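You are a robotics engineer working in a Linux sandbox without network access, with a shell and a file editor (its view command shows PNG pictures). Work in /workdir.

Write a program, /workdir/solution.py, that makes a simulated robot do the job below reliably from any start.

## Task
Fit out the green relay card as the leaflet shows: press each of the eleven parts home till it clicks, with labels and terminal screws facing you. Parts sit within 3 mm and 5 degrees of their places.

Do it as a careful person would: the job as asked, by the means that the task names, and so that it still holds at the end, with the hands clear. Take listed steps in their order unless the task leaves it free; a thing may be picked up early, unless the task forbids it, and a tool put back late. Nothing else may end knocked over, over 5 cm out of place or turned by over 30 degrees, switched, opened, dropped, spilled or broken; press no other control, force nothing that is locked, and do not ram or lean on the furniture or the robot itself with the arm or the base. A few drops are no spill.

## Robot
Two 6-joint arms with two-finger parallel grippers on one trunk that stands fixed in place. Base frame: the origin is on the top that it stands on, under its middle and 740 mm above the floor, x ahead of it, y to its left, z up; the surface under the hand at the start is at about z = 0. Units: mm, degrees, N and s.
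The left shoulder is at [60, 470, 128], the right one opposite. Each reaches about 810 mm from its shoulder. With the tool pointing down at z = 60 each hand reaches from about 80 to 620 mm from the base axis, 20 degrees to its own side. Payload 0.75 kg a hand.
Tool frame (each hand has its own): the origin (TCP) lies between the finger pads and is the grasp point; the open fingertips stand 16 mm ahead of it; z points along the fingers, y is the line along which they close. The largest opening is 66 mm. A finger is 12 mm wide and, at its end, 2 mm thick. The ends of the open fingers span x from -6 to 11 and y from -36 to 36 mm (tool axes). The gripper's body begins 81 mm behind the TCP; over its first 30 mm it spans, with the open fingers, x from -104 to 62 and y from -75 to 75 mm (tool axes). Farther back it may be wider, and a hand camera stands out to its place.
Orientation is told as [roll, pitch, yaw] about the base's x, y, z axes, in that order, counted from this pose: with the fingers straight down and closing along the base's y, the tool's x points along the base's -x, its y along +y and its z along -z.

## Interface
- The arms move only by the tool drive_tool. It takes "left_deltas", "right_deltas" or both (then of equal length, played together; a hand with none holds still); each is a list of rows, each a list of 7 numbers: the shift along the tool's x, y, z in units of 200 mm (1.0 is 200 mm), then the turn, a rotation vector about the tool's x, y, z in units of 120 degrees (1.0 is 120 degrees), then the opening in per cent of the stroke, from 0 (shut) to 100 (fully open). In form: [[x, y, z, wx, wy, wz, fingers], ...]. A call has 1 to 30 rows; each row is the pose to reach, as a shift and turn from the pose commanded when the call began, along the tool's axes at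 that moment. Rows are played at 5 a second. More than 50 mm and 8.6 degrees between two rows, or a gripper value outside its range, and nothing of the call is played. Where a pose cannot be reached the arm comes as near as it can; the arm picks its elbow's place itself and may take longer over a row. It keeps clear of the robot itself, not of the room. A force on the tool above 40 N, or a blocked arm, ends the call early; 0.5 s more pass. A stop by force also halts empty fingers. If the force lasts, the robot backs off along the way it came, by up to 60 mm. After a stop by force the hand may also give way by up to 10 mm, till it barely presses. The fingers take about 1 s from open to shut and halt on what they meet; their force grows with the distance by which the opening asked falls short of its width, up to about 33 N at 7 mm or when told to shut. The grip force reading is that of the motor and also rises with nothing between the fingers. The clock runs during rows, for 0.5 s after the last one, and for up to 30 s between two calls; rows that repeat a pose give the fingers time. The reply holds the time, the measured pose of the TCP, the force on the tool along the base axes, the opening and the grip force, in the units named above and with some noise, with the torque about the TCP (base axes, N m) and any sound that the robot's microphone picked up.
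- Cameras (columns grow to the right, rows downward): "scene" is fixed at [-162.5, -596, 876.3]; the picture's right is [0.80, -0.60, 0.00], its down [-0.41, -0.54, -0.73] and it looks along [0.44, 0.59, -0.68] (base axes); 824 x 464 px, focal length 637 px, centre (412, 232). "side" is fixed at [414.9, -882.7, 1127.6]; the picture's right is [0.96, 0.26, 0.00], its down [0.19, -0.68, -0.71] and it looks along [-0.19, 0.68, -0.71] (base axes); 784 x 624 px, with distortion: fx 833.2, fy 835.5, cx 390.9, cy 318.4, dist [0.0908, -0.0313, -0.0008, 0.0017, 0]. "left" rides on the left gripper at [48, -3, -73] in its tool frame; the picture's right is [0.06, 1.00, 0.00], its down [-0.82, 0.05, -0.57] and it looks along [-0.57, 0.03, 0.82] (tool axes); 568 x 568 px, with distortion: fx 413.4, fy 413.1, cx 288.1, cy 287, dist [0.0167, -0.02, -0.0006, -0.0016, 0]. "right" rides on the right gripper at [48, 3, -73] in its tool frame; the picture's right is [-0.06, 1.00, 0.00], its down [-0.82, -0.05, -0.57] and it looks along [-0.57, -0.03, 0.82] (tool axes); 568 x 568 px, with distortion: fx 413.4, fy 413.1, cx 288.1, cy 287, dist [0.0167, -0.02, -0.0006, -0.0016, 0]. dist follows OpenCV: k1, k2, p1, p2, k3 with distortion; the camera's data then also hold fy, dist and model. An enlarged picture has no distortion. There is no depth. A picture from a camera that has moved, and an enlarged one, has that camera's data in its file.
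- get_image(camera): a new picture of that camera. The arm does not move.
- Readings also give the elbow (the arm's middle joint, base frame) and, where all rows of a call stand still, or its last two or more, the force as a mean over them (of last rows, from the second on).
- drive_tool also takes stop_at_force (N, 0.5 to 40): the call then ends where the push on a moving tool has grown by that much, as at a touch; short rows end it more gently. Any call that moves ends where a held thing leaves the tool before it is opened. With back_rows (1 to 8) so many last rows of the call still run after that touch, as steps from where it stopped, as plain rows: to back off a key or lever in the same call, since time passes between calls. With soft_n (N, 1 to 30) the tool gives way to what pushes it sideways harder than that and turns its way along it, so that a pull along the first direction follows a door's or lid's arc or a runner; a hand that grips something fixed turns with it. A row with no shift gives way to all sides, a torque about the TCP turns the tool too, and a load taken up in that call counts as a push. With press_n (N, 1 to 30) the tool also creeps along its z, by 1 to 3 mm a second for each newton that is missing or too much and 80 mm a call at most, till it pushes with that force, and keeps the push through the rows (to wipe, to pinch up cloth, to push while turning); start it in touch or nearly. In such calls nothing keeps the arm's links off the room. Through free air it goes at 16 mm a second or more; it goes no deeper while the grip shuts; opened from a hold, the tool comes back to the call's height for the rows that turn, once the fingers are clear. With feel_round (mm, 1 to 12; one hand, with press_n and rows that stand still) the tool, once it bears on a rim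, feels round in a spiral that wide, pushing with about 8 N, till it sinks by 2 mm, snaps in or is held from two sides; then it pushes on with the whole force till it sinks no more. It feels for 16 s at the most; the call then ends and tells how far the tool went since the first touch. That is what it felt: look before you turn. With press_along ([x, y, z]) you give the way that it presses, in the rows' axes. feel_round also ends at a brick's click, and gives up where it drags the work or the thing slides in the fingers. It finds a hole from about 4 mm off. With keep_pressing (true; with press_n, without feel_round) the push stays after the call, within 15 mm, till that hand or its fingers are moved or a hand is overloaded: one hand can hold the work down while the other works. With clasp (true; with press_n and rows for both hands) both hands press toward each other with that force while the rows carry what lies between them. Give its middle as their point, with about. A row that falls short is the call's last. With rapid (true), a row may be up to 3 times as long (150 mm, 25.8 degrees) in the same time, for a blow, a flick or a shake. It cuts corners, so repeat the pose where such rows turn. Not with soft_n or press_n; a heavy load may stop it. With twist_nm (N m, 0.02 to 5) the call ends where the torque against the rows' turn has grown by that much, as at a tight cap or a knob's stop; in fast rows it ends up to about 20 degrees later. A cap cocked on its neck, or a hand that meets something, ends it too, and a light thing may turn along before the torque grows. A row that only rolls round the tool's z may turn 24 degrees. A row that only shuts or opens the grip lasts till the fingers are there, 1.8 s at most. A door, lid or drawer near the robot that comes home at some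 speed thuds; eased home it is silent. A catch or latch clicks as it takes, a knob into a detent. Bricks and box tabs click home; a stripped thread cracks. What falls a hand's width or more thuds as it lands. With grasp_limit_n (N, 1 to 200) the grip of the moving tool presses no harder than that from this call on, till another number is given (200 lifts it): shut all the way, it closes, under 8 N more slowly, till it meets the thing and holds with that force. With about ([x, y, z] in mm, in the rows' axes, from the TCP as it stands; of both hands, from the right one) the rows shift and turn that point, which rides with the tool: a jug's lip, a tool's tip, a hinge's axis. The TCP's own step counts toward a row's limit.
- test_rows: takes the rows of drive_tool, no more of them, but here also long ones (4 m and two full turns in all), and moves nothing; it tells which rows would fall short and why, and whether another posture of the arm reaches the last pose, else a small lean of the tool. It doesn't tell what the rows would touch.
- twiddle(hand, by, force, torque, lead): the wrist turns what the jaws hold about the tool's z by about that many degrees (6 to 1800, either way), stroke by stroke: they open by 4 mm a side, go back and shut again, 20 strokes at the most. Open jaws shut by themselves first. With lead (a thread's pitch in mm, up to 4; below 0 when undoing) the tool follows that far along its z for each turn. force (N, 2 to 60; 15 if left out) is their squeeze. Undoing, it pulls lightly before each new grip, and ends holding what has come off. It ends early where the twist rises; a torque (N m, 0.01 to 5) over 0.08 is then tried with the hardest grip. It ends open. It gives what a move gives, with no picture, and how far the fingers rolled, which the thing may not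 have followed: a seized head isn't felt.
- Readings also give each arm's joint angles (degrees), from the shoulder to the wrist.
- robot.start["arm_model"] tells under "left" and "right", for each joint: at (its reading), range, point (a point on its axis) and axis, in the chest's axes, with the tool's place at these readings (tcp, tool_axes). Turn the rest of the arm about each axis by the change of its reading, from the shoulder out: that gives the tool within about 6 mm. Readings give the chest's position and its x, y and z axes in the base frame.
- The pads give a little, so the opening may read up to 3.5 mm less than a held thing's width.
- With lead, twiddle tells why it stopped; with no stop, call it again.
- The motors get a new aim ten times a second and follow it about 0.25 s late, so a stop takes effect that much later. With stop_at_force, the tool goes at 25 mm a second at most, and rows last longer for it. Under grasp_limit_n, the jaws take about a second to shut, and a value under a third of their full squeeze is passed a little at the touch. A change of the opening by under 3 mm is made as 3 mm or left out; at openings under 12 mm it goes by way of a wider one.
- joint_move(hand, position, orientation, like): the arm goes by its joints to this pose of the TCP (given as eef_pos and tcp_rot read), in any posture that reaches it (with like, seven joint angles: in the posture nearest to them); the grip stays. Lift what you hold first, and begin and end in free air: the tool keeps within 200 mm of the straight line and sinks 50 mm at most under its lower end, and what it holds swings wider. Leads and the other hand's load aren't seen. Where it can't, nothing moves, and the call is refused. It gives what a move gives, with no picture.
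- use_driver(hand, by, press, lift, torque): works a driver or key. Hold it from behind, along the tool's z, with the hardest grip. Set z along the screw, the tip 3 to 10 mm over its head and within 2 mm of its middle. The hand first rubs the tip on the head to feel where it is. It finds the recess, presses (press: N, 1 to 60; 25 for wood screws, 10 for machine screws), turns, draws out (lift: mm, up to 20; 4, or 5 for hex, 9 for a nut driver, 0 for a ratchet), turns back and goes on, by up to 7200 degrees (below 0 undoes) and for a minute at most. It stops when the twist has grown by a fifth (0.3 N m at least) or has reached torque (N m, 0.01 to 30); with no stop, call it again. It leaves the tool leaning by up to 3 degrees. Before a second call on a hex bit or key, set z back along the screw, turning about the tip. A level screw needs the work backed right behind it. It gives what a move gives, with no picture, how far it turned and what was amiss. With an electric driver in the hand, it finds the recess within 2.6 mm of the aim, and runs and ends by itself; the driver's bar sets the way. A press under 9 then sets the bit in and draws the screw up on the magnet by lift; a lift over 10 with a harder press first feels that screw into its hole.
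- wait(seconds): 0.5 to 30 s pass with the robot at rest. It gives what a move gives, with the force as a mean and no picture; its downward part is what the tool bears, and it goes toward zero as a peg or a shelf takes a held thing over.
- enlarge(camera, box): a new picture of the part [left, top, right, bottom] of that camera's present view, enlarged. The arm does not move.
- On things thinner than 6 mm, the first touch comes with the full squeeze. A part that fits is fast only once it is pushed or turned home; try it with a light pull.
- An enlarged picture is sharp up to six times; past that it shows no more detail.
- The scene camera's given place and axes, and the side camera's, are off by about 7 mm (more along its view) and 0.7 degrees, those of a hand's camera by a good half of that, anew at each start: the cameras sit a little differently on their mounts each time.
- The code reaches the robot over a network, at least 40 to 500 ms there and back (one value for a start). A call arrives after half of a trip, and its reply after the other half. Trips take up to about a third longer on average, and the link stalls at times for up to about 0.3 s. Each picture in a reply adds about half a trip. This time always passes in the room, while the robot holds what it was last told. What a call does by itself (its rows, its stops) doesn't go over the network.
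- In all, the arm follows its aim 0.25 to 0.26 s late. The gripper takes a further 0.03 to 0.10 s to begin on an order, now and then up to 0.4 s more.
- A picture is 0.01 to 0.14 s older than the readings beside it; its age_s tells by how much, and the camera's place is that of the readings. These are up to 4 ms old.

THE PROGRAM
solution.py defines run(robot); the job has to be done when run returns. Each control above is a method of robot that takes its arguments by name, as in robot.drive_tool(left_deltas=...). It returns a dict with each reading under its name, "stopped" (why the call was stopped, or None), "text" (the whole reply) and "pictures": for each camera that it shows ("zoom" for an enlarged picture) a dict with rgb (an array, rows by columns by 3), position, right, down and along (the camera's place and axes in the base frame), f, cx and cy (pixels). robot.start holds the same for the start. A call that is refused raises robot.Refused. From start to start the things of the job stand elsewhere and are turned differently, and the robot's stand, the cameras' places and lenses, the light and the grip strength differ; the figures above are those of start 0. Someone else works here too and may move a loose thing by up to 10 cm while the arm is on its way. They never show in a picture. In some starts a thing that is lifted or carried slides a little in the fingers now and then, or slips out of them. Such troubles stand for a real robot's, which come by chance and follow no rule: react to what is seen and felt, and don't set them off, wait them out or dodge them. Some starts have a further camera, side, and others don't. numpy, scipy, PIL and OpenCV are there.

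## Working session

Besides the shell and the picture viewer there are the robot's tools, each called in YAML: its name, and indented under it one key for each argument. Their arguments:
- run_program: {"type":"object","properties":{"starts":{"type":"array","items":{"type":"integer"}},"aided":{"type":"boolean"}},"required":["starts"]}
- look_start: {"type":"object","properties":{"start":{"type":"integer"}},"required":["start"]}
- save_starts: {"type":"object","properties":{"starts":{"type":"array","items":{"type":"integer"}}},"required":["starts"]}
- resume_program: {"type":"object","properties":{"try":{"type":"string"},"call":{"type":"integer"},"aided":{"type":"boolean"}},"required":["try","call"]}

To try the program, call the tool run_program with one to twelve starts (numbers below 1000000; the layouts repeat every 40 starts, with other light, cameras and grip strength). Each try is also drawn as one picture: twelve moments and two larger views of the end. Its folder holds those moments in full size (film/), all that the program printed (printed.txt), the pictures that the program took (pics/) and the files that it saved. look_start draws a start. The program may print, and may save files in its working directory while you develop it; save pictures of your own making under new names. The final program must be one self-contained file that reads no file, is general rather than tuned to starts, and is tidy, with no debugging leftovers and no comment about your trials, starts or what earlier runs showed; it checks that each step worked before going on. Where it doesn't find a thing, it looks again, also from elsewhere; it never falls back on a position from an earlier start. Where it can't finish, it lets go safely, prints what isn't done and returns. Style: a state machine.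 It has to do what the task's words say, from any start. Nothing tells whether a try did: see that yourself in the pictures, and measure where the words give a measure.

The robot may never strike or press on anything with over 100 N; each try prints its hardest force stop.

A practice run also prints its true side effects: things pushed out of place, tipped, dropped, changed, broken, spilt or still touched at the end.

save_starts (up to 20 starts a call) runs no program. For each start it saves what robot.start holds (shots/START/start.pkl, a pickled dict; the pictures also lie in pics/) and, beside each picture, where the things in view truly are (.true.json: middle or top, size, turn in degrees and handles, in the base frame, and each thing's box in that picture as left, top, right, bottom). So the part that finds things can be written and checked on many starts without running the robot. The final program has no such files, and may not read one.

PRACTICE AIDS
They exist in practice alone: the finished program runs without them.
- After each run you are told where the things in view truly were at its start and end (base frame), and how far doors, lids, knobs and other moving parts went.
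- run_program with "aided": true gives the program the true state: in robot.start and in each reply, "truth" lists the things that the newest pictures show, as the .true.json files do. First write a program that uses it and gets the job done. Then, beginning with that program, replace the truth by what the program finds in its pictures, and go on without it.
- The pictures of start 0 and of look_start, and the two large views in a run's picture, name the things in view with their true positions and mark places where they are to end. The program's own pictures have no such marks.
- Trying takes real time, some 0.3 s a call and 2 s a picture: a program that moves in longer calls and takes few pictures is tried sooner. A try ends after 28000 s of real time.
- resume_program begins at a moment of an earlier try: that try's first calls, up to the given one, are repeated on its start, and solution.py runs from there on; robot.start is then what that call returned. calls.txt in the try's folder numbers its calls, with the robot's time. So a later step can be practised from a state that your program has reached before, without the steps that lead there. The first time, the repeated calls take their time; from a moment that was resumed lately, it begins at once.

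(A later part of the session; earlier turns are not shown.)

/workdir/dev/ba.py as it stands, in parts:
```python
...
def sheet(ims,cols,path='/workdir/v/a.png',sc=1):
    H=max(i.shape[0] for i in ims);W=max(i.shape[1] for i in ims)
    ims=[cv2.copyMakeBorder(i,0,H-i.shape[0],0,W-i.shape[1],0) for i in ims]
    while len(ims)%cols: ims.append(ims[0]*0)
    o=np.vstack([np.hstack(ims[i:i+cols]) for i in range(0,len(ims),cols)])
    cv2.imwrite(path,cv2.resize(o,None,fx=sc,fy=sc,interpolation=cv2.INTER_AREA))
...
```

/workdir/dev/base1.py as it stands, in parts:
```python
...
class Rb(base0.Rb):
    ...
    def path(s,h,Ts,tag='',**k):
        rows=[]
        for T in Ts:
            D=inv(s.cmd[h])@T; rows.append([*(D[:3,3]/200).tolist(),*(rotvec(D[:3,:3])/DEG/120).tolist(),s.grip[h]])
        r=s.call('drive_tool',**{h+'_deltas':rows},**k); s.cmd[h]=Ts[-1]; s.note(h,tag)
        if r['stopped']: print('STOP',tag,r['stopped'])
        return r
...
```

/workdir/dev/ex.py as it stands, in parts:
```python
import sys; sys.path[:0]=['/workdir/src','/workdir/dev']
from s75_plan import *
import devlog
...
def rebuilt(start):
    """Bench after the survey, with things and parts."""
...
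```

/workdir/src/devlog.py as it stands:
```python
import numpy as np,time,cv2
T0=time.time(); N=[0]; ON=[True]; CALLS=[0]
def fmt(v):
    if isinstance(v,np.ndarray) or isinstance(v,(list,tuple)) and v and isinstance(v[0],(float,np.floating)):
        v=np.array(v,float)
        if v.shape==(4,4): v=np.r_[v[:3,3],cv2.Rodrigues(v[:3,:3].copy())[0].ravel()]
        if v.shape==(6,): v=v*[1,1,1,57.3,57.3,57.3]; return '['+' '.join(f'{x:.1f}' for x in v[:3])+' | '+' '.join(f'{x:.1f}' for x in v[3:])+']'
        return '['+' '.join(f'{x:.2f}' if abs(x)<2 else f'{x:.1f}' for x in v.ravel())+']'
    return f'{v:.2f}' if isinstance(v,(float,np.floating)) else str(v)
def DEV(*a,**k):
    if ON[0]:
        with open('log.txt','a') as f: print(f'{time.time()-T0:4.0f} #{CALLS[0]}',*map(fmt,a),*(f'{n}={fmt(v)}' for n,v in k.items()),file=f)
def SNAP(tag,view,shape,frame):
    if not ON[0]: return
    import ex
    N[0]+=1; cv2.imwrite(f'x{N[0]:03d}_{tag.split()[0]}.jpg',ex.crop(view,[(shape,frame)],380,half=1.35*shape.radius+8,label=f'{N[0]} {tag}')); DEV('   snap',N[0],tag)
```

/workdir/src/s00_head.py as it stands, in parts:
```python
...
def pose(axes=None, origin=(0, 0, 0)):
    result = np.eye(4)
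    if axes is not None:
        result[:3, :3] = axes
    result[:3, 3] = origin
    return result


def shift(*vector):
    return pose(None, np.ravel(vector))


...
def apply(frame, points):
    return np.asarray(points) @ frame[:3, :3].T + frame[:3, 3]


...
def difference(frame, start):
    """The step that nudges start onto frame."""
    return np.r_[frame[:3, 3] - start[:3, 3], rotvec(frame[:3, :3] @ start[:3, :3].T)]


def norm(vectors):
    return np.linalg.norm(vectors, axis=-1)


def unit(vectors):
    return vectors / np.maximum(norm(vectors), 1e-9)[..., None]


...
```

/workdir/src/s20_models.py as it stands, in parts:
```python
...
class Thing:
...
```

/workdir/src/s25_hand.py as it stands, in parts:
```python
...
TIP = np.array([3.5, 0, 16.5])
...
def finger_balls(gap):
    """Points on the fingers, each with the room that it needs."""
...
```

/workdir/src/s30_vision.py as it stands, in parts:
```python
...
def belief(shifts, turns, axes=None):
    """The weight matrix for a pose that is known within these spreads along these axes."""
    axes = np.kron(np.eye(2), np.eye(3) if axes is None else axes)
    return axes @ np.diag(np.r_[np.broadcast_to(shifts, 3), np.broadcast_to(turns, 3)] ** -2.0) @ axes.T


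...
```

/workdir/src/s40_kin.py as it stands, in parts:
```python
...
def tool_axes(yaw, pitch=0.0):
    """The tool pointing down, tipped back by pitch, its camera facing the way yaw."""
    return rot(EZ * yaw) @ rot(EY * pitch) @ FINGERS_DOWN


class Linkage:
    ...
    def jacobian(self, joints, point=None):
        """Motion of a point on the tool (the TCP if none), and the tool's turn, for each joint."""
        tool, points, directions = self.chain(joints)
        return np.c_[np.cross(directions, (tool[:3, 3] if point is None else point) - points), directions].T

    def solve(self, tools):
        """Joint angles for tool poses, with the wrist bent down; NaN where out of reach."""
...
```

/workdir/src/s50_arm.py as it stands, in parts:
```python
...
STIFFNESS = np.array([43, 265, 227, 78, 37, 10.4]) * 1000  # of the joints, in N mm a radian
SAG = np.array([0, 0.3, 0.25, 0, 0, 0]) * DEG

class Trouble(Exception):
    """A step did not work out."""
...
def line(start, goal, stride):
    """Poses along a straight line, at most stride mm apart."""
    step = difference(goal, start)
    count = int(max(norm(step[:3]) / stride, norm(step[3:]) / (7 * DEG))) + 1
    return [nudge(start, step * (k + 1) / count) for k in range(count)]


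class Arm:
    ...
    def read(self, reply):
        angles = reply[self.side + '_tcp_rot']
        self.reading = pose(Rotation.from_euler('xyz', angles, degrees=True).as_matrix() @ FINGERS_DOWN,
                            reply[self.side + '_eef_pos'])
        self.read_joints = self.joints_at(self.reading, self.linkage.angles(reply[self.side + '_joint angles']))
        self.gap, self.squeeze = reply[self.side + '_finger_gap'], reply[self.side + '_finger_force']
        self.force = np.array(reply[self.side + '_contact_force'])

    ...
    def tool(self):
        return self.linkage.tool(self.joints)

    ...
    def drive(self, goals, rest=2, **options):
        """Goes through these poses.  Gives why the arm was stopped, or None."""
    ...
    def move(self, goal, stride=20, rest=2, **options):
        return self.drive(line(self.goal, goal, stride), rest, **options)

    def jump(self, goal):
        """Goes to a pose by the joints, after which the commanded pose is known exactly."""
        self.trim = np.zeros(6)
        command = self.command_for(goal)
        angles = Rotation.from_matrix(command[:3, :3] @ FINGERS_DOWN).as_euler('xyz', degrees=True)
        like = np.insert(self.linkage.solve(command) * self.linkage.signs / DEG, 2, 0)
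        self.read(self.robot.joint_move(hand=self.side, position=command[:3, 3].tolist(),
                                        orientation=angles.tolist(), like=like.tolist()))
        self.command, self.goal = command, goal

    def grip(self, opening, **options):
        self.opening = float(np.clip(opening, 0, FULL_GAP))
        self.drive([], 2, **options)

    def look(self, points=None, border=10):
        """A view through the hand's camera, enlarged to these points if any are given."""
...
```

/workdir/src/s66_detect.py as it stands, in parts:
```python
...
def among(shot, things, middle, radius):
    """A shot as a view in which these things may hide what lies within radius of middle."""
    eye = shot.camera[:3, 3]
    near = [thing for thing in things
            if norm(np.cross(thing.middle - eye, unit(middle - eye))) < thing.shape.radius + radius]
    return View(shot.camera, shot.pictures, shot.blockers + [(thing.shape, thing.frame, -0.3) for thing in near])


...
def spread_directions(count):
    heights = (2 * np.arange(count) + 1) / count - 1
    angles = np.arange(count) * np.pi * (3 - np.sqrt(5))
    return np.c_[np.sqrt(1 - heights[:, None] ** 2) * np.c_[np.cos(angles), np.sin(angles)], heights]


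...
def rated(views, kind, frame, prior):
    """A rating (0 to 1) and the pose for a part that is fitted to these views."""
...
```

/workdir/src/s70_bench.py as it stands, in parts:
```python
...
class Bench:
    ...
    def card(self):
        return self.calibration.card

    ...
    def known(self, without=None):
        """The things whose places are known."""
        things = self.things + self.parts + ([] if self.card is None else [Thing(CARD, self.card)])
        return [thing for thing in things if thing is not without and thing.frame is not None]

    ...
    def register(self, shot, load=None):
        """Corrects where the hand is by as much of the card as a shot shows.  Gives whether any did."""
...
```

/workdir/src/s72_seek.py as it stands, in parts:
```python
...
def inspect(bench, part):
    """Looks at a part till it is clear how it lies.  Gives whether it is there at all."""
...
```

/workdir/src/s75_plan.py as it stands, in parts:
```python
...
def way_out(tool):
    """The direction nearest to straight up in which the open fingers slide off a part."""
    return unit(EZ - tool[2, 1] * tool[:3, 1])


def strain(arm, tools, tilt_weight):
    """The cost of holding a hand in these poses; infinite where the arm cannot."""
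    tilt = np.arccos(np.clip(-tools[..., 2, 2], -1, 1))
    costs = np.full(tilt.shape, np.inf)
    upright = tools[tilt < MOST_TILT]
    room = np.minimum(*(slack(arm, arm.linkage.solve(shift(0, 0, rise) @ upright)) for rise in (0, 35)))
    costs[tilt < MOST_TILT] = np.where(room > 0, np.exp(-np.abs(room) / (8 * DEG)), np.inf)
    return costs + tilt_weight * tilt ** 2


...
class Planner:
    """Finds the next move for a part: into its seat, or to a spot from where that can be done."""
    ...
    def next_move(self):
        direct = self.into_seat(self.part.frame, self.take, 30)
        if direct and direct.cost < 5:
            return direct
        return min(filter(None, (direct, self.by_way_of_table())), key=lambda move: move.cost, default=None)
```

```bash
cd /workdir && python - <<'E'
p='src/s50_arm.py'; s=open(p).read()
s=s.replace('''    def jump(self''','''    def miss(self, point=TIP):
        """How far a point on the tool is short of its goal."""
        return apply(self.goal, point) - apply(self.tool, point)

    def correct(self, height=True):
        """Shifts the commands against most of what the arm is off its goal."""
        self.trim = np.clip(self.trim + 0.7 * difference(self.goal, self.tool) * (1, 1, height, 1, 1, 1), -MOST_TRIM, MOST_TRIM)

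    def drop_to(self, goal, lift, **options):
        """Goes to goal from lift above it.  Coming the same way each time, the joints stick alike."""
        above = shift(lift) @ goal
        start = shift(unit(lift) * max((above - self.goal)[:3, 3] @ unit(lift), 0)) @ self.goal
        return self.drive([start] + line(start, above, 8) + line(above, goal, 6), **options)

    def land(self, goal, lift, tolerance, point=TIP, tries=4):
        """Comes down on goal again and again till a point on the tool ends near enough its place."""
        for _ in range(tries):
            stopped = self.drop_to(goal, lift)
            if stopped:
                raise Trouble('the hand was stopped: ' + stopped)
            miss = self.miss(point)
            DEV('   land', miss, difference(self.goal, self.tool), force=self.force)
            if norm(miss[:2]) < tolerance and abs(miss[2]) < tolerance + 0.7:
                return
            self.correct()

    def jump(self''')
s=s.replace("SAG = np","MOST_TRIM = np.array([9, 9, 9, 4 * DEG, 4 * DEG, 4 * DEG])\nSAG = np")
open(p,'w').write(s)
p='src/s75_plan.py'; s=open(p).read()
s=s.replace("return costs + tilt_weight * tilt ** 2","return costs + tilt_weight * tilt ** 2 + 8 * tools[..., 2, 1] ** 2")
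open(p,'w').write(s)
E
cat > src/s80_handle.py <<'E'
from s75_plan import *


# ---------------------------------------------------------------- handling a part

def heights(frame, points):
    return apply(frame, points[:, :3])[:, 2]


def surroundings(shape, frame, border):
    return apply(frame, shape.middle) + (shape.radius + border) * spread_directions(20)


def pick(bench, part, move):
    """Takes a part off the table.  Gives it as a thing in the tool's frame."""
    arm, kind = move.arm, part.kind
    fingers = finger_balls(move.opening)
    goal = part.frame @ move.grasp
    up = way_out(goal)
    depth = (heights(part.frame, kind.shape.corners).max() - heights(goal, fingers).min()) / up[2]
    arm.opening = move.opening
    bench.go(arm, shift(up * (depth + 22)) @ goal)
    arm.correct()
    shot = bench.look(arm, surroundings(kind.shape, part.frame, 14))
    view = among(shot, bench.known(part), part.middle, kind.shape.radius + 10)
    rating, frame = rated([view], kind, part.frame, belief((4, 4, 2), (DEG, DEG, 3 * DEG)))
    DEV('pregrasp', rating, difference(frame, part.frame))
    SNAP(f'pregrasp {rating:.2f}', view, kind.shape, frame)
    if rating < 0.5 or kind.gap(frame, part.frame)[1] > 12 * DEG:
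        raise Trouble('it no longer lies as it did')

    goal = frame @ move.grasp
    play = (move.opening - move.hold.width) / 2
    arm.land(shift(up * (depth + 1)) @ goal, 16 * up, min(play / 3, kind.shape.radius / 15))
    to_table = heights(part.frame @ move.grasp, fingers).min() < 1.5
    stopped = arm.move(shift(-up * 2 * to_table) @ goal, 5)
    DEV('down', arm.miss(), to_table=to_table, force=arm.force)
    if stopped or -arm.miss()[2] > 2.5 + 2 * to_table:
        raise Trouble('the fingers did not get down beside it')
    held = inv(arm.tool) @ frame
    arm.grip(0)
    DEV('shut', arm.gap, arm.squeeze, arm.miss(), width=move.hold.width)
    stopped = arm.move(shift(up * (depth + 12)) @ goal, 7)
    DEV('lifted', arm.gap, arm.squeeze, stopped)
    if stopped or not holding(arm, move.hold):
        raise Trouble('the fingers did not get hold of it')
    return Thing(kind.shape, centred(held, move.hold))


def holding(arm, hold):
    return max(hold.width - 5, 1) < arm.gap < hold.width + 3


def centred(held, hold):
    """A part's pose in the tool's frame once the fingers have squared it up."""
    normal = held[:3, hold.axis] * np.sign(held[1, hold.axis])
    middle = apply(held, hold.middle)
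    return pose(rot(np.cross(normal, EY)), middle * (1, 0, 1)) @ shift(-middle) @ held


def check_load(bench, arm, kind, load, over_card):
    """Looks how the part sits in the fingers, and where the card is."""
    shot = bench.look(arm, surroundings(load.shape, arm.tool @ load.frame, 45 if over_card else 10))
    if over_card and not bench.register(shot, load):
        raise Trouble('the card does not show as it should')
    prior = belief((3, 0.7, 3), np.array([1.5, 8, 1.5]) * DEG, shot.tool[:3, :3])

    def reading(angle, slide):
        return rated([shot], kind, shot.tool @ pose(rot(EY * angle * DEG), TIP + slide) @ shift(-TIP) @ load.frame, prior)

    ways = [reading(angle, 0) for angle in (0, -6, 6)]
    if max(way[0] for way in ways) < 0.68:
        ways += [reading(angle, 5 * slide) for angle in (0, -15, 15, -30, 30) for slide in (0, EX, -EX, EZ, -EZ)]
    rating, frame = max(ways, key=lambda way: way[0])
    DEV('in hand', rating, len(ways), slip=difference(inv(shot.tool) @ frame, load.frame), gap=arm.gap)
    SNAP(f'held {rating:.2f}', shot, kind.shape, frame)
    if rating < 0.45:
        raise Trouble('it has turned in the fingers')
    load.frame = inv(shot.tool) @ frame


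def let_go(arm, move):
    """Opens the fingers a little and draws them off the part."""
    arm.push = 0.0
    arm.grip(move.hold.width + 7)
    arm.move(shift(way_out(arm.tool) * 35) @ arm.goal, 7)


def set_down(bench, part, move, load):
    """Lays the held part on the table."""
    arm = move.arm
    bench.go(arm, shift(0, 0, 18) @ move.target @ inv(load.frame), load)
    arm.correct()
    check_load(bench, arm, part.kind, load, False)
    goal = move.target @ inv(load.frame)
    arm.land(shift(0, 0, 4) @ goal, 14 * EZ, 2.5)
    arm.move(shift(0, 0, -1) @ goal, 2.5)
    DEV('set down', arm.miss(), force=arm.force)
    part.frame = arm.tool @ load.frame
    let_go(arm, move)


def seat_error(kind, frame, seat):
    """How a pose differs from the seated one, along the card's axes."""
    return min((difference(inv(seat) @ frame @ twin, np.eye(4)) for twin in kind.twins), key=lambda step: norm(step[3:]))


def enter(bench, part, move, load):
    """Sets the held part into the mouth of its socket."""
    arm, kind = move.arm, part.kind
    bench.go(arm, shift(0, 0, kind.travel + 8) @ move.target @ inv(load.frame), load)
    arm.correct()
    arm.heard = ''
    for attempt in range(9):
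        if attempt % 3 == 0:
            check_load(bench, arm, kind, load, True)
        aside = 0.9 * (attempt > 1) * rot(EZ * 2.4 * attempt)[0]
        goal, foot = shift(aside) @ move.target @ inv(load.frame), load.frame[:3, 3]
        arm.land(shift(0, 0, kind.travel + 2) @ goal, 12 * EZ, 0.6, foot)
        stopped = arm.move(shift(0, 0, kind.travel - 5) @ goal, 3)
        height = seat_error(kind, arm.tool @ load.frame, move.target)[2]
        DEV('enter', seat_error(kind, arm.tool @ load.frame, move.target), force=arm.force, stopped=stopped)
        if stopped:
            raise Trouble('the hand was stopped: ' + stopped)
        if height < kind.travel - 2.5:
            return
        arm.move(shift(0, 0, kind.travel + 8) @ goal, 7)
    raise Trouble('it does not go into its socket')


def bear_down(arm, goal, point, forces):
    """Presses straight down at a point on the tool, harder and harder.  Gives whether it clicked."""
    arm.push_point = point
    for arm.push in forces:
        stopped = arm.drive([goal], 2)
        DEV('   press', arm.push, arm.miss(point), force=arm.force, gap=arm.gap, snap='heard: snap' in arm.heard, stopped=stopped)
        if stopped or 'heard: snap' in arm.heard or arm.force[2] > 35:
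            break
    arm.push = 0.0
    arm.drive([shift(0, 0, max(-arm.miss(point)[2], 0)) @ arm.goal], 2)
    return 'heard: snap' in arm.heard


def press_held(part, move, load):
    """Presses the part home through the grip and lets go.  Gives whether it clicked."""
    arm = move.arm
    goal = shift(0, 0, (move.target @ inv(load.frame) - arm.goal)[2, 3]) @ arm.goal
    arm.move(goal, 3, 0)
    clicked = bear_down(arm, goal, load.frame[:3, 3], np.arange(0, 45, 4))
    part.frame = arm.tool @ load.frame
    DEV('pressed', clicked, seat_error(part.kind, part.frame, move.target))
    let_go(arm, move)
    return clicked


def measure_seat(bench, arm, part, seat):
    """Looks how a part sits on its socket.  Gives its error, or None if it is not there."""
    shot = bench.look(arm, surroundings(part.shape, seat, 35))
    bench.register(shot)
    view = among(shot, bench.known(part), part.middle, part.shape.radius + 10)
    rating, frame = max((rated([view], part.kind, start, belief((1, 1, 5), 5 * DEG))
                         for start in (seat, part.frame, shift(0, 0, 3) @ seat)), key=lambda way: way[0])
    DEV('seat', rating, seat_error(part.kind, frame, seat))
    SNAP(f'seat {rating:.2f}', view, part.shape, frame)
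    if rating < 0.5:
        return None
    part.frame = frame
    return seat_error(part.kind, frame, seat)
E
sed -i 's/from s75_plan import \*/from s80_handle import */' dev/ex.py
cat >> dev/ex.py <<'E'
class Counted:
    def __init__(s,r,n=0): s.r=r; s.start=r.start; s.Refused=r.Refused; devlog.CALLS[0]=n
    def __getattr__(s,k):
        f=getattr(s.r,k)
        def g(**a):
            devlog.CALLS[0]+=1; o=f(**a)
            for l in o['text'].split('\n'):
                if l.startswith('heard'): DEV('  SOUND',l)
            return o
        return g
def attach(robot,b):
    r=Counted(robot)
    for a in b.arms: a.robot=r; a.read(robot.start)
    return b
E
cat > solution.py <<'E'
import sys; sys.path.insert(0,'/workdir/dev')
from ex import *
def run(robot):
    b=attach(robot,rebuilt(0)); seats=[b.card@shift(s) for k in KINDS for s in k.seats]
    for i in (0,1):
        p=b.parts[i]
        for k in range(3):
            inspect(b,p); m=Planner(b,p,seats[i],[]).next_move(); DEV('move',m.arm.side,m.cost,m.seats,m.grasp@shift(TIP),m.opening,m.target)
            load=pick(b,p,m); p.frame=None
            if m.seats:
                enter(b,p,m,load); press_held(p,m,load); measure_seat(b,m.arm,p,seats[i]); p.home=True; break
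            set_down(b,p,m,load)
E
tail -n 3 runs/014_start0/calls.txt
```

```text
37 74.7 s enlarge
38 79.2 s drive_tool
39 79.4 s enlarge
```

resume_program:
  try: "014_start0"
  call: 39

```text
start 0: the program ran to its end; ended at 325 s after 136 calls; force stops 0; side effects: none; picture: runs/016_start0/film.png
truly, at the start (base frame, mm): plug-in relay middle [412.0, 376.0, 21.0], turned -79.0 degrees; plug-in relay middle [170.0, 252.0, 21.0], turned 99.0 degrees; plug-in relay middle [200.0, 390.0, 21.0], turned -32.0 degrees; timer module middle [345.0, 341.0, 24.0], turned 84.0 degrees; processor module middle [376.0, 270.0, 11.0], turned 11.0 degrees; orange terminal block middle [366.0, -32.0, 12.0], turned -176.0 degrees; green terminal block middle [141.0, -98.0, 8.0], turned -123.0 degrees; grey terminal block middle [242.0, -202.0, 12.0], turned -157.0 degrees; red fuse middle [122.0, -1.0, 3.0], turned 149.0 degrees; beige fuse middle [167.0, -162.0, 3.0], turned -67.0 degrees; fuse cover middle [377.0, 117.0, 16.0], turned 30.0 degrees; clogged element middle [390.0, -440.0, 18.0], turned 90.0 degrees; leaflet middle [541.0, -560.0, 133.0], turned -90.0 degrees; scrap tray middle [280.0, -365.0, 15.0], turned -90.0 degrees; parts holder middle [310.0, -135.0, 7.0], turned -90.0 degrees
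truly, at the end (base frame, mm): plug-in relay middle [412.0, 376.0, 21.0], turned -79.0 degrees; plug-in relay middle [170.0, 252.0, 21.0], turned 99.0 degrees; plug-in relay middle [200.0, 390.0, 21.0], turned -32.0 degrees; timer module middle [345.0, 341.0, 24.0], turned 84.0 degrees; processor module middle [252.0, 15.0, 27.0], turned -90.0 degrees; orange terminal block middle [366.0, -32.0, 12.0], turned -176.0 degrees; green terminal block middle [141.0, -98.0, 8.0], turned -123.0 degrees; grey terminal block middle [242.0, -202.0, 12.0], turned -157.0 degrees; red fuse middle [250.0, 152.0, 31.0], turned -116.0 degrees; beige fuse middle [167.0, -162.0, 3.0], turned -67.0 degrees; fuse cover middle [377.0, 117.0, 16.0], turned 30.0 degrees; clogged element middle [390.0, -440.0, 18.0], turned 90.0 degrees; scrap tray middle [280.0, -365.0, 15.0], turned -90.0 degrees; leaflet middle [541.0, -560.0, 133.0], turned -90.0 degrees; leaflet middle [543.0, 51.0, 133.0], turned -90.0 degrees; parts holder middle [310.0, -135.0, 7.0], turned -90.0 degrees
```

```bash
cd /workdir && cat > dev/xs.py <<'E'
import sys,glob,cv2
sys.path.insert(0,'/workdir/dev'); import ba
ims=[]
for a in sys.argv[1:]:
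    run,*sel=a.split(':'); d=glob.glob(f'/workdir/runs/{run}*' if '_' not in run else f'/workdir/runs/{run.replace("_","_start")}')[0]
    for f in sorted(glob.glob(d+'/x*.jpg')):
        n=int(f.split('/x')[-1][:3]); tag=f.split('_')[-1][:-4]
        if not sel or any(s==tag or s[0].isdigit() and int(s.split('-')[0])<=n<=int(s.split('-')[-1]) for s in sel[0].split(',')): ims.append(cv2.imread(f))
ba.sheet(ims,min(len(ims),5 if len(ims)<16 else 7),sc=1 if len(ims)<16 else .72)
E
cat runs/016_start0/log.txt; python dev/xs.py 016
```

```text
 128 #4 register q=0.00 support=0.00 tool=[0.0 0.0 0.0 | 0.0 0.0 -0.0]
 129 #4 inspect processor module [0.76 0.51 0.48 0.47] [371.1 265.9 -0.3 | -0.0 -0.2 10.8] moved=[2.6 0.06]
 129 #4    snap 1 inspect 0.76
 130 #4 move left 0.47 True [-10.0 0.0 16.8 | 127.3 127.3 0.0] 38.00 [244.9 12.2 17.0 | 0.0 0.0 -89.8]
 138 #6 pregrasp 0.87 [-1.2 0.6 0.8 | 0.0 0.0 -0.1]
 138 #6    snap 2 pregrasp 0.87
 140 #7    land [-4.0 1.65 -2.4] [-3.9 1.6 -2.4 | 0.1 0.4 -0.1] force=[0.50 -1.10 1.70]
 143 #8    land [-0.53 1.71 -1.93] [-0.5 1.6 -2.0 | 0.3 -0.1 0.5] force=[-0.20 -0.80 2.1]
 145 #9 down [-0.70 1.46 -1.86] to_table=False force=[1.00 -0.70 2.2]
 148 #10 shut 22.80 33.10 [-0.61 1.45 -1.46] width=24.00
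 152 #11 lifted 22.80 32.60 None
 166 #13 register q=0.85 support=555.15 tool=[0.9 0.6 0.2 | -0.2 0.1 0.0]
 166 #13 in hand 0.87 3 slip=[0.4 0.5 -0.9 | -0.2 0.1 -0.2] gap=22.80
 166 #13    snap 3 held 0.87
 171 #14    land [-0.26 -0.31 0.32] [-0.3 -0.2 0.3 | -0.3 0.0 0.2] force=[0.30 -0.10 1.30]
 175 #15 enter [-0.0 0.6 5.0 | 0.0 0.2 -0.0] force=[-1.50 3.7 13.0] stopped=None
 183 #17    land [-0.66 0.70 2.3] [-0.7 0.8 2.3 | -0.3 -0.0 0.3] force=[0.50 0.40 1.10]
 188 #18    land [0.11 -0.64 3.8] [-0.0 -0.4 3.7 | -0.4 -0.2 0.1] force=[1.60 -3.0 2.4]
 191 #19    land [0.72 -1.05 2.0] [0.7 -0.9 2.0 | -0.2 -0.1 -0.1] force=[0.30 0.60 -0.50]
 196 #20    land [0.56 -0.66 -0.59] [0.5 -0.5 -0.6 | -0.2 -0.1 -0.1] force=[0.60 -1.40 0.30]
 199 #21 enter [2.0 0.7 7.0 | 0.2 -0.6 0.1] force=[-0.40 0.20 1.10] stopped=None
 206 #23    land [0.40 1.19 -0.11] [0.4 1.2 -0.1 | -0.0 -0.1 -0.1] force=[1.40 -3.2 0.90]
 211 #24    land [0.51 0.86 -0.02] [0.5 0.8 -0.0 | 0.0 -0.1 0.0] force=[0.40 -2.6 0.00]
 216 #25    land [-0.46 -0.65 2.7] [-0.5 -0.7 2.7 | 0.1 0.0 0.1] force=[0.20 -2.3 0.60]
 220 #26    land [-0.60 -0.49 -0.71] [-0.6 -0.5 -0.7 | -0.1 0.0 0.1] force=[1.20 -2.7 0.60]
 224 #27 enter [-0.1 1.3 7.6 | 0.2 -0.5 0.0] force=[0.10 -1.30 1.10] stopped=None
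 229 #29 register q=0.81 support=407.68 tool=[-0.1 -0.1 -0.1 | 0.0 0.0 0.0]
 230 #29 in hand 0.87 3 slip=[0.1 0.2 -0.2 | -0.5 0.3 0.1] gap=22.80
 230 #29    snap 4 held 0.87
 234 #30    land [-0.12 0.36 -4.7] [0.1 -0.0 -4.6 | 0.7 0.3 0.1] force=[-0.20 -1.80 0.90]
 239 #31    land [-0.32 1.19 -2.7] [-0.2 1.2 -2.6 | 0.0 0.1 -0.4] force=[-0.30 0.00 0.30]
 242 #32    land [0.52 0.33 0.43] [0.5 0.3 0.4 | 0.1 0.1 0.1] force=[0.20 -0.70 1.10]
 247 #33    land [0.83 -0.34 1.16] [0.8 -0.3 1.1 | -0.1 -0.0 0.3] force=[0.10 -2.3 1.20]
 251 #34 enter [1.0 0.6 6.2 | 0.1 -0.2 -0.2] force=[-0.70 -0.10 10.3] stopped=None
 259 #36    land [-1.40 -1.18 2.3] [-1.4 -0.9 2.2 | -0.4 -0.2 -0.3] force=[0.20 -1.80 1.20]
 263 #37    land [-0.94 -0.60 3.5] [-0.9 -0.5 3.4 | -0.1 0.1 -0.0] force=[1.90 -2.9 1.50]
 269 #38    land [1.15 -1.53 0.48] [1.0 -1.3 0.4 | -0.4 -0.3 0.1] force=[-0.80 0.20 -0.20]
 274 #39    land [0.94 1.31 -0.87] [0.9 1.3 -0.9 | 0.1 -0.1 0.0] force=[0.70 -2.2 1.10]
 277 #40 enter [1.0 -1.9 6.8 | 0.0 -0.3 0.0] force=[-0.50 -0.30 8.0] stopped=None
 284 #42    land [-0.08 1.23 -1.68] [-0.1 1.1 -1.6 | 0.2 -0.0 0.1] force=[0.20 -1.80 -0.40]
 289 #43    land [0.52 0.28 -0.26] [0.5 0.2 -0.2 | 0.1 -0.0 0.1] force=[1.30 -2.2 0.50]
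 292 #44 enter [0.2 0.6 5.1 | 0.1 -0.6 -0.1] force=[0.50 -0.50 5.1] stopped=None
 297 #46 register q=0.81 support=392.74 tool=[0.1 -0.2 0.2 | -0.0 0.0 -0.0]
 298 #46 in hand 0.87 3 slip=[0.0 0.0 0.0 | 0.0 0.1 -0.0] gap=22.80
 298 #46    snap 5 held 0.87
 303 #47    land [-0.28 -0.87 0.35] [-0.3 -1.0 0.4 | 0.2 0.0 0.1] force=[2.1 -1.80 0.80]
 307 #48    land [-1.02 0.45 -2.4] [-0.9 0.3 -2.3 | 0.3 0.1 -0.4] force=[0.30 -0.20 0.40]
 312 #49    land [-0.46 -0.67 -0.74] [-0.5 -0.8 -0.7 | 0.2 0.0 0.1] force=[0.90 -1.90 1.70]
 317 #50    land [0.53 0.31 -2.9] [0.6 0.3 -2.9 | -0.0 0.2 0.0] force=[1.10 0.50 1.20]
 320 #51 enter [1.4 -0.4 6.4 | 0.2 0.0 -0.1] force=[-1.50 3.3 10.6] stopped=None
 327 #53    land [0.45 0.76 2.3] [0.5 1.0 2.3 | -0.3 0.0 -0.0] force=[0.30 -1.70 0.80]
 333 #54    land [-0.34 0.51 3.4] [-0.4 0.6 3.4 | -0.1 -0.1 -0.1] force=[1.30 -2.5 1.70]
 338 #55    land [0.41 -1.62 1.92] [0.3 -1.4 1.8 | -0.4 -0.2 -0.0] force=[1.50 -3.4 3.9]
 341 #56    land [-0.28 -0.17 1.08] [-0.3 -0.1 1.1 | -0.1 -0.1 -0.0] force=[2.1 -2.3 1.10]
 346 #57 enter [-0.2 0.4 4.2 | 0.2 -0.5 0.1] force=[1.30 -3.4 0.90] stopped=None
 351 #59    press 0 [-0.87 0.67 -3.1] force=[0.70 -3.4 0.90] gap=22.80 snap=False stopped=None
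 355 #60    press 4 [-0.74 0.72 -2.7] force=[2.0 -4.1 2.0] gap=22.80 snap=False stopped=None
 358 #61    press 8 [-0.70 0.64 -0.27] force=[1.10 -3.3 7.0] gap=22.80 snap=False stopped=None
 360 #62    press 12 [-0.74 0.67 -0.19] force=[2.2 -1.70 10.2] gap=22.80 snap=False stopped=None
 362 #63    press 16 [-0.74 0.68 -0.08] force=[1.70 -1.80 15.9] gap=22.80 snap=False stopped=None
 366 #64    press 20 [-0.59 0.69 0.11] force=[2.7 -6.3 18.1] gap=22.80 snap=False stopped=None
 370 #65   SOUND heard: snap
 370 #65    press 24 [-0.84 0.87 1.22] force=[4.4 -8.5 23.4] gap=22.80 snap=True stopped=None
 372 #66 pressed True [0.1 0.5 -1.1 | 0.2 -0.5 -0.0]
 383 #69 register q=0.81 support=466.33 tool=[0.2 0.2 -0.2 | 0.2 -0.0 -0.0]
 383 #69 seat 0.88 [0.1 -0.1 -1.1 | 0.1 -0.0 -0.1]
 383 #69    snap 6 seat 0.88
 389 #71 register q=0.96 support=206.39 tool=[1.1 0.0 0.3 | -0.1 0.1 -0.0]
 389 #71 inspect red fuse [0.85 0.63 0.57 0.51] [120.7 -8.7 -0.2 | -110.6 30.2 109.4] moved=[3.5 0.05]
 389 #71    snap 7 inspect 0.85
 391 #71 move left 4.12 False [-0.8 0.0 14.0 | 115.7 0.0 137.9] 32.60 [87.6 148.0 1.8 | -110.7 24.6 115.6]
 406 #73 pregrasp 0.88 [2.1 1.1 0.8 | -0.0 0.1 0.2]
 406 #73    snap 8 pregrasp 0.88
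 409 #74    land [1.87 0.81 -1.73] [2.0 0.9 -1.8 | -0.1 0.3 0.3] force=[0.50 0.20 2.0]
 412 #75    land [-0.58 0.62 -0.21] [-0.6 0.6 -0.2 | 0.2 -0.2 0.3] force=[-0.30 -1.30 1.10]
 414 #76 down [-0.95 0.06 -1.57] to_table=True force=[0.00 0.20 8.1]
 417 #77 shut 17.90 33.20 [-2.9 -1.51 -1.27] width=18.60
 420 #78 lifted 17.90 32.60 None
 429 #80 in hand 0.92 3 slip=[0.5 0.5 -0.6 | -0.3 1.5 0.1] gap=17.90
 429 #80    snap 9 held 0.92
 434 #81    land [-0.28 1.06 -4.0] [-0.2 0.9 -4.1 | 0.5 0.2 -0.1] force=[-0.10 -0.70 1.10]
 438 #82    land [0.00 -0.17 -0.01] [0.0 -0.1 -0.0 | -0.2 0.2 -0.3] force=[0.80 0.60 1.10]
 441 #83 set down [0.62 0.74 -1.69] force=[-0.40 -0.50 1.70]
 454 #87 register q=0.83 support=122.57 tool=[-3.1 -1.0 4.0 | 0.2 0.5 0.2]
 455 #87 inspect red fuse [0.81 0.62 0.55 0.47] [84.7 145.8 2.6 | -113.1 24.9 113.7] moved=[2.7 0.04]
 455 #87    snap 10 inspect 0.81
 455 #87 move left 3.59 True [-0.8 0.0 15.0 | 166.3 0.0 68.9] 32.60 [244.3 142.2 21.3 | 0.0 0.0 -89.8]
 462 #89 pregrasp 0.91 [2.0 2.1 -1.2 | -0.1 -0.0 -0.4]
 462 #89    snap 11 pregrasp 0.91
 465 #90    land [0.18 -0.56 -1.73] [0.3 -0.5 -1.7 | 0.1 0.2 -0.3] force=[-0.10 -0.60 1.90]
 468 #91    land [0.71 0.68 0.03] [0.7 0.6 0.1 | 0.1 0.2 0.3] force=[-0.70 -0.80 1.90]
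 472 #92    land [0.24 -0.55 0.41] [0.2 -0.5 0.4 | -0.1 -0.1 -0.0] force=[-0.20 -0.10 0.60]
 475 #93 down [0.13 -0.02 -3.3] to_table=True force=[-3.9 10.9 20.2]
 477 #94 shut 17.80 32.60 [0.82 2.2 -3.5] width=18.60
 482 #95 lifted 17.80 33.30 None
 504 #98 register q=0.90 support=1264.42 tool=[-0.9 -0.1 -0.1 | -0.0 0.0 -0.1]
 504 #98 in hand 0.62 28 slip=[-0.3 0.0 -1.5 | -0.0 -2.7 -0.0] gap=17.80
 504 #98    snap 12 held 0.62
 510 #99    land [-0.74 0.81 -1.30] [-0.6 0.8 -1.3 | -0.0 0.5 0.0] force=[1.20 -0.10 1.80]
 515 #100    land [1.55 0.21 -0.27] [1.5 0.2 -0.2 | 0.1 -0.0 -0.0] force=[0.80 0.00 0.70]
 521 #101    land [-0.94 -0.55 -0.56] [-0.9 -0.6 -0.5 | 0.0 0.1 0.2] force=[-1.90 4.1 6.4]
 525 #102    land [-0.98 1.09 0.53] [-1.0 1.1 0.5 | -0.1 -0.2 -0.3] force=[0.40 0.50 1.10]
 529 #103 enter [2.8 1.5 7.9 | 0.4 -0.9 0.1] force=[-1.40 1.70 10.7] stopped=None
 537 #105    land [0.71 -0.07 -0.06] [0.7 -0.2 0.0 | 0.4 0.1 0.2] force=[1.10 -0.70 1.10]
 540 #106    land [1.18 -2.0 0.05] [1.2 -1.8 -0.1 | -0.4 0.0 -0.1] force=[-0.30 -0.10 0.90]
 545 #107    land [-0.82 0.05 -0.47] [-0.8 0.0 -0.5 | 0.1 -0.1 -0.1] force=[-1.20 2.5 4.5]
 551 #108    land [-0.82 1.20 -0.50] [-0.8 1.2 -0.5 | 0.1 0.1 -0.0] force=[0.70 -0.50 0.50]
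 555 #109 enter [2.5 1.4 7.5 | 0.1 -0.6 0.3] force=[-2.9 3.7 11.2] stopped=None
 562 #111    land [0.42 1.33 -1.18] [0.3 1.2 -1.1 | 0.2 -0.1 0.2] force=[0.70 0.00 1.00]
 566 #112    land [-0.49 0.16 -0.15] [-0.4 0.2 -0.1 | 0.0 0.1 -0.1] force=[-0.10 -0.80 2.0]
 570 #113 enter [-0.0 0.6 5.7 | 0.2 -0.3 0.1] force=[-0.90 0.90 8.1] stopped=None
 575 #115 register q=0.89 support=1105.94 tool=[0.2 0.2 -0.2 | 0.0 0.1 0.1]
 576 #115 in hand 0.66 28 slip=[7.7 0.5 8.1 | 0.7 40.1 0.2] gap=17.80
 576 #115    snap 13 held 0.66
 586 #116    land [1.54 -3.1 3.5] [1.2 -2.7 3.4 | -0.6 -0.7 -0.2] force=[0.30 0.90 1.40]
 590 #117    land [1.33 2.1 -0.27] [1.3 2.1 -0.3 | -0.0 -0.0 0.2] force=[-0.40 -0.10 0.20]
 595 #118    land [0.13 0.45 0.23] [0.1 0.5 0.2 | -0.1 -0.0 0.1] force=[0.00 -0.60 2.1]
 599 #119 enter [0.2 1.1 1.9 | 0.1 -0.1 0.0] force=[0.60 0.50 1.40] stopped=None
 603 #121    press 0 [-0.59 -0.37 -1.52] force=[-0.80 1.30 7.4] gap=17.80 snap=False stopped=None
 606 #122    press 4 [-0.80 0.29 -0.73] force=[0.20 -1.10 8.7] gap=17.80 snap=False stopped=None
 608 #123    press 8 [-0.81 0.40 -0.62] force=[1.40 -3.5 11.7] gap=17.80 snap=False stopped=None
 611 #124    press 12 [0.15 1.11 2.6] force=[2.1 -4.2 11.2] gap=17.80 snap=False stopped=None
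 614 #125    press 16 [0.49 1.00 3.3] force=[3.5 -8.6 13.7] gap=17.80 snap=False stopped=None
 616 #126    press 20 [0.71 1.01 3.5] force=[3.8 -9.6 13.8] gap=17.80 snap=False stopped=None
 619 #127    press 24 [2.5 -2.6 6.7] force=[3.2 -6.2 17.7] gap=17.80 snap=False stopped=None
 622 #128    press 28 [3.1 -3.4 6.7] force=[4.2 -6.8 17.9] gap=17.80 snap=False stopped=None
 625 #129    press 32 [3.2 -3.5 6.9] force=[2.7 -6.6 21.6] gap=17.80 snap=False stopped=None
 628 #130    press 36 [3.4 -3.7 7.1] force=[5.9 -10.5 23.1] gap=17.80 snap=False stopped=None
 631 #131    press 40 [4.4 -7.1 11.6] force=[6.6 -9.9 26.7] gap=17.90 snap=False stopped=None
 634 #132    press 44 [4.4 -7.1 11.6] force=[5.5 -10.4 33.0] gap=17.90 snap=False stopped=None
 637 #133 pressed False [-5.0 -2.3 -8.8 | -0.6 1.3 0.1]
 645 #136 register q=0.97 support=535.76 tool=[0.7 -0.8 0.2 | -0.1 0.0 -0.0]
 646 #136 seat 0.56 [4.6 -1.8 9.0 | -8.8 -23.4 6.1]
 646 #136    snap 14 seat 0.56
```

View /workdir/v/a.png

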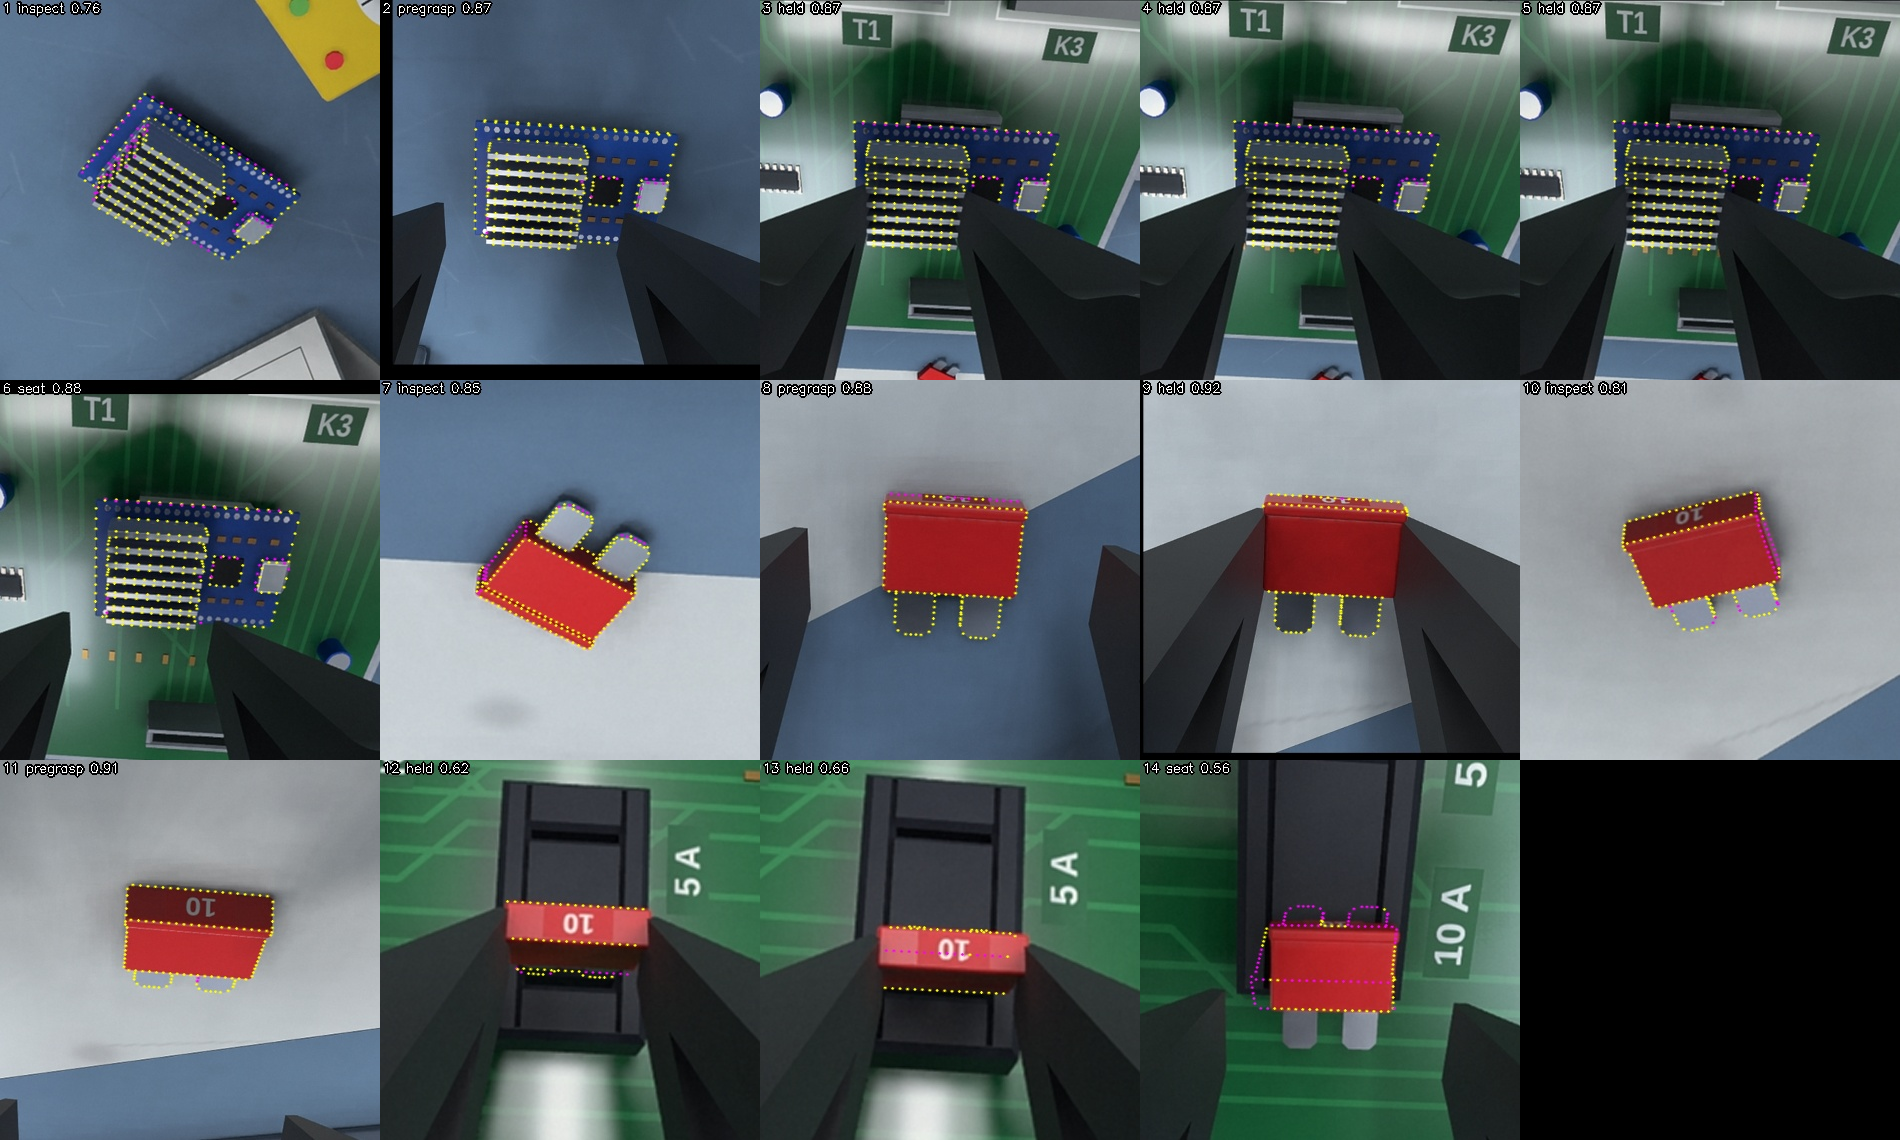

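```bash
cd /workdir && cat > solution.py <<'E'
import sys; sys.path.insert(0,'/workdir/dev')
from ex import *
def run(robot):
    b=attach(robot,rebuilt(0)); a=b.left; R=[]
    old=a.read
    def read(r):
        old(r); a.moment=np.array(r['left_moment'])
    a.read=read
    def log(tag):
        qc=a.linkage.solve(a.command); J=a.linkage.jacobian(a.read_joints); tau=-J.T@np.r_[a.force,a.moment*1000]
        R.append((tag,qc,a.read_joints,tau,a.command,a.reading)); DEV(tag,difference(a.reading,a.command),' '.join(f'{v:5.2f}' for v in (a.read_joints-qc)/DEG),'|',' '.join(f'{v:5.2f}' for v in tau/1000),a.force)
    G=pose(tool_axes(0),(245,20,70)); b.go(a,G); log('go')
    for k in range(7): a.drop_to(G,12*EZ); log('drop12')
    for k in range(7):
        a.drive([shift(0,0,z)@G for z in(14,14,14,12,10,8,6,4,2,0)],2); log('slow')
    for k in range(7):
        a.drive([shift(0,0,z)@G for z in(20,20,20,10,0)],2); log('fast')
    for z in list(range(-3,-22,-3))+list(range(-18,1,3)): a.drive([shift(0,0,z)@G],2); log(f'z{z}')
    pickle.dump(R,open('R.pkl','wb'))
E
```

```text
(no output)
```

resume_program:
  try: "014_start0"
  call: 39

```text
start 0: the program ran to its end; ended at 157 s after 38 calls; force stops 0; side effects: none; picture: runs/017_start0/film.png
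truly, at the start (base frame, mm): plug-in relay middle [412.0, 376.0, 21.0], turned -79.0 degrees; plug-in relay middle [170.0, 252.0, 21.0], turned 99.0 degrees; plug-in relay middle [200.0, 390.0, 21.0], turned -32.0 degrees; timer module middle [345.0, 341.0, 24.0], turned 84.0 degrees; processor module middle [376.0, 270.0, 11.0], turned 11.0 degrees; orange terminal block middle [366.0, -32.0, 12.0], turned -176.0 degrees; green terminal block middle [141.0, -98.0, 8.0], turned -123.0 degrees; grey terminal block middle [242.0, -202.0, 12.0], turned -157.0 degrees; red fuse middle [122.0, -1.0, 3.0], turned 149.0 degrees; beige fuse middle [167.0, -162.0, 3.0], turned -67.0 degrees; fuse cover middle [377.0, 117.0, 16.0], turned 30.0 degrees; clogged element middle [390.0, -440.0, 18.0], turned 90.0 degrees; leaflet middle [541.0, -560.0, 133.0], turned -90.0 degrees; scrap tray middle [280.0, -365.0, 15.0], turned -90.0 degrees; parts holder middle [310.0, -135.0, 7.0], turned -90.0 degrees
truly, at the end (base frame, mm): plug-in relay middle [412.0, 376.0, 21.0], turned -79.0 degrees; plug-in relay middle [170.0, 252.0, 21.0], turned 99.0 degrees; plug-in relay middle [200.0, 390.0, 21.0], turned -32.0 degrees; timer module middle [345.0, 341.0, 24.0], turned 84.0 degrees; processor module middle [376.0, 270.0, 11.0], turned 11.0 degrees; orange terminal block middle [366.0, -32.0, 12.0], turned -176.0 degrees; green terminal block middle [141.0, -98.0, 8.0], turned -123.0 degrees; grey terminal block middle [242.0, -202.0, 12.0], turned -157.0 degrees; red fuse middle [122.0, -1.0, 3.0], turned 149.0 degrees; beige fuse middle [167.0, -162.0, 3.0], turned -67.0 degrees; fuse cover middle [377.0, 117.0, 16.0], turned 30.0 degrees; parts holder middle [310.0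, -135.0, 7.0], turned -90.0 degrees; clogged element middle [390.0, -440.0, 18.0], turned 90.0 degrees; scrap tray middle [280.0, -365.0, 15.0], turned -90.0 degrees; leaflet middle [543.0, 51.0, 133.0], turned -90.0 degrees; leaflet middle [541.0, -560.0, 133.0], turned -90.0 degrees
```

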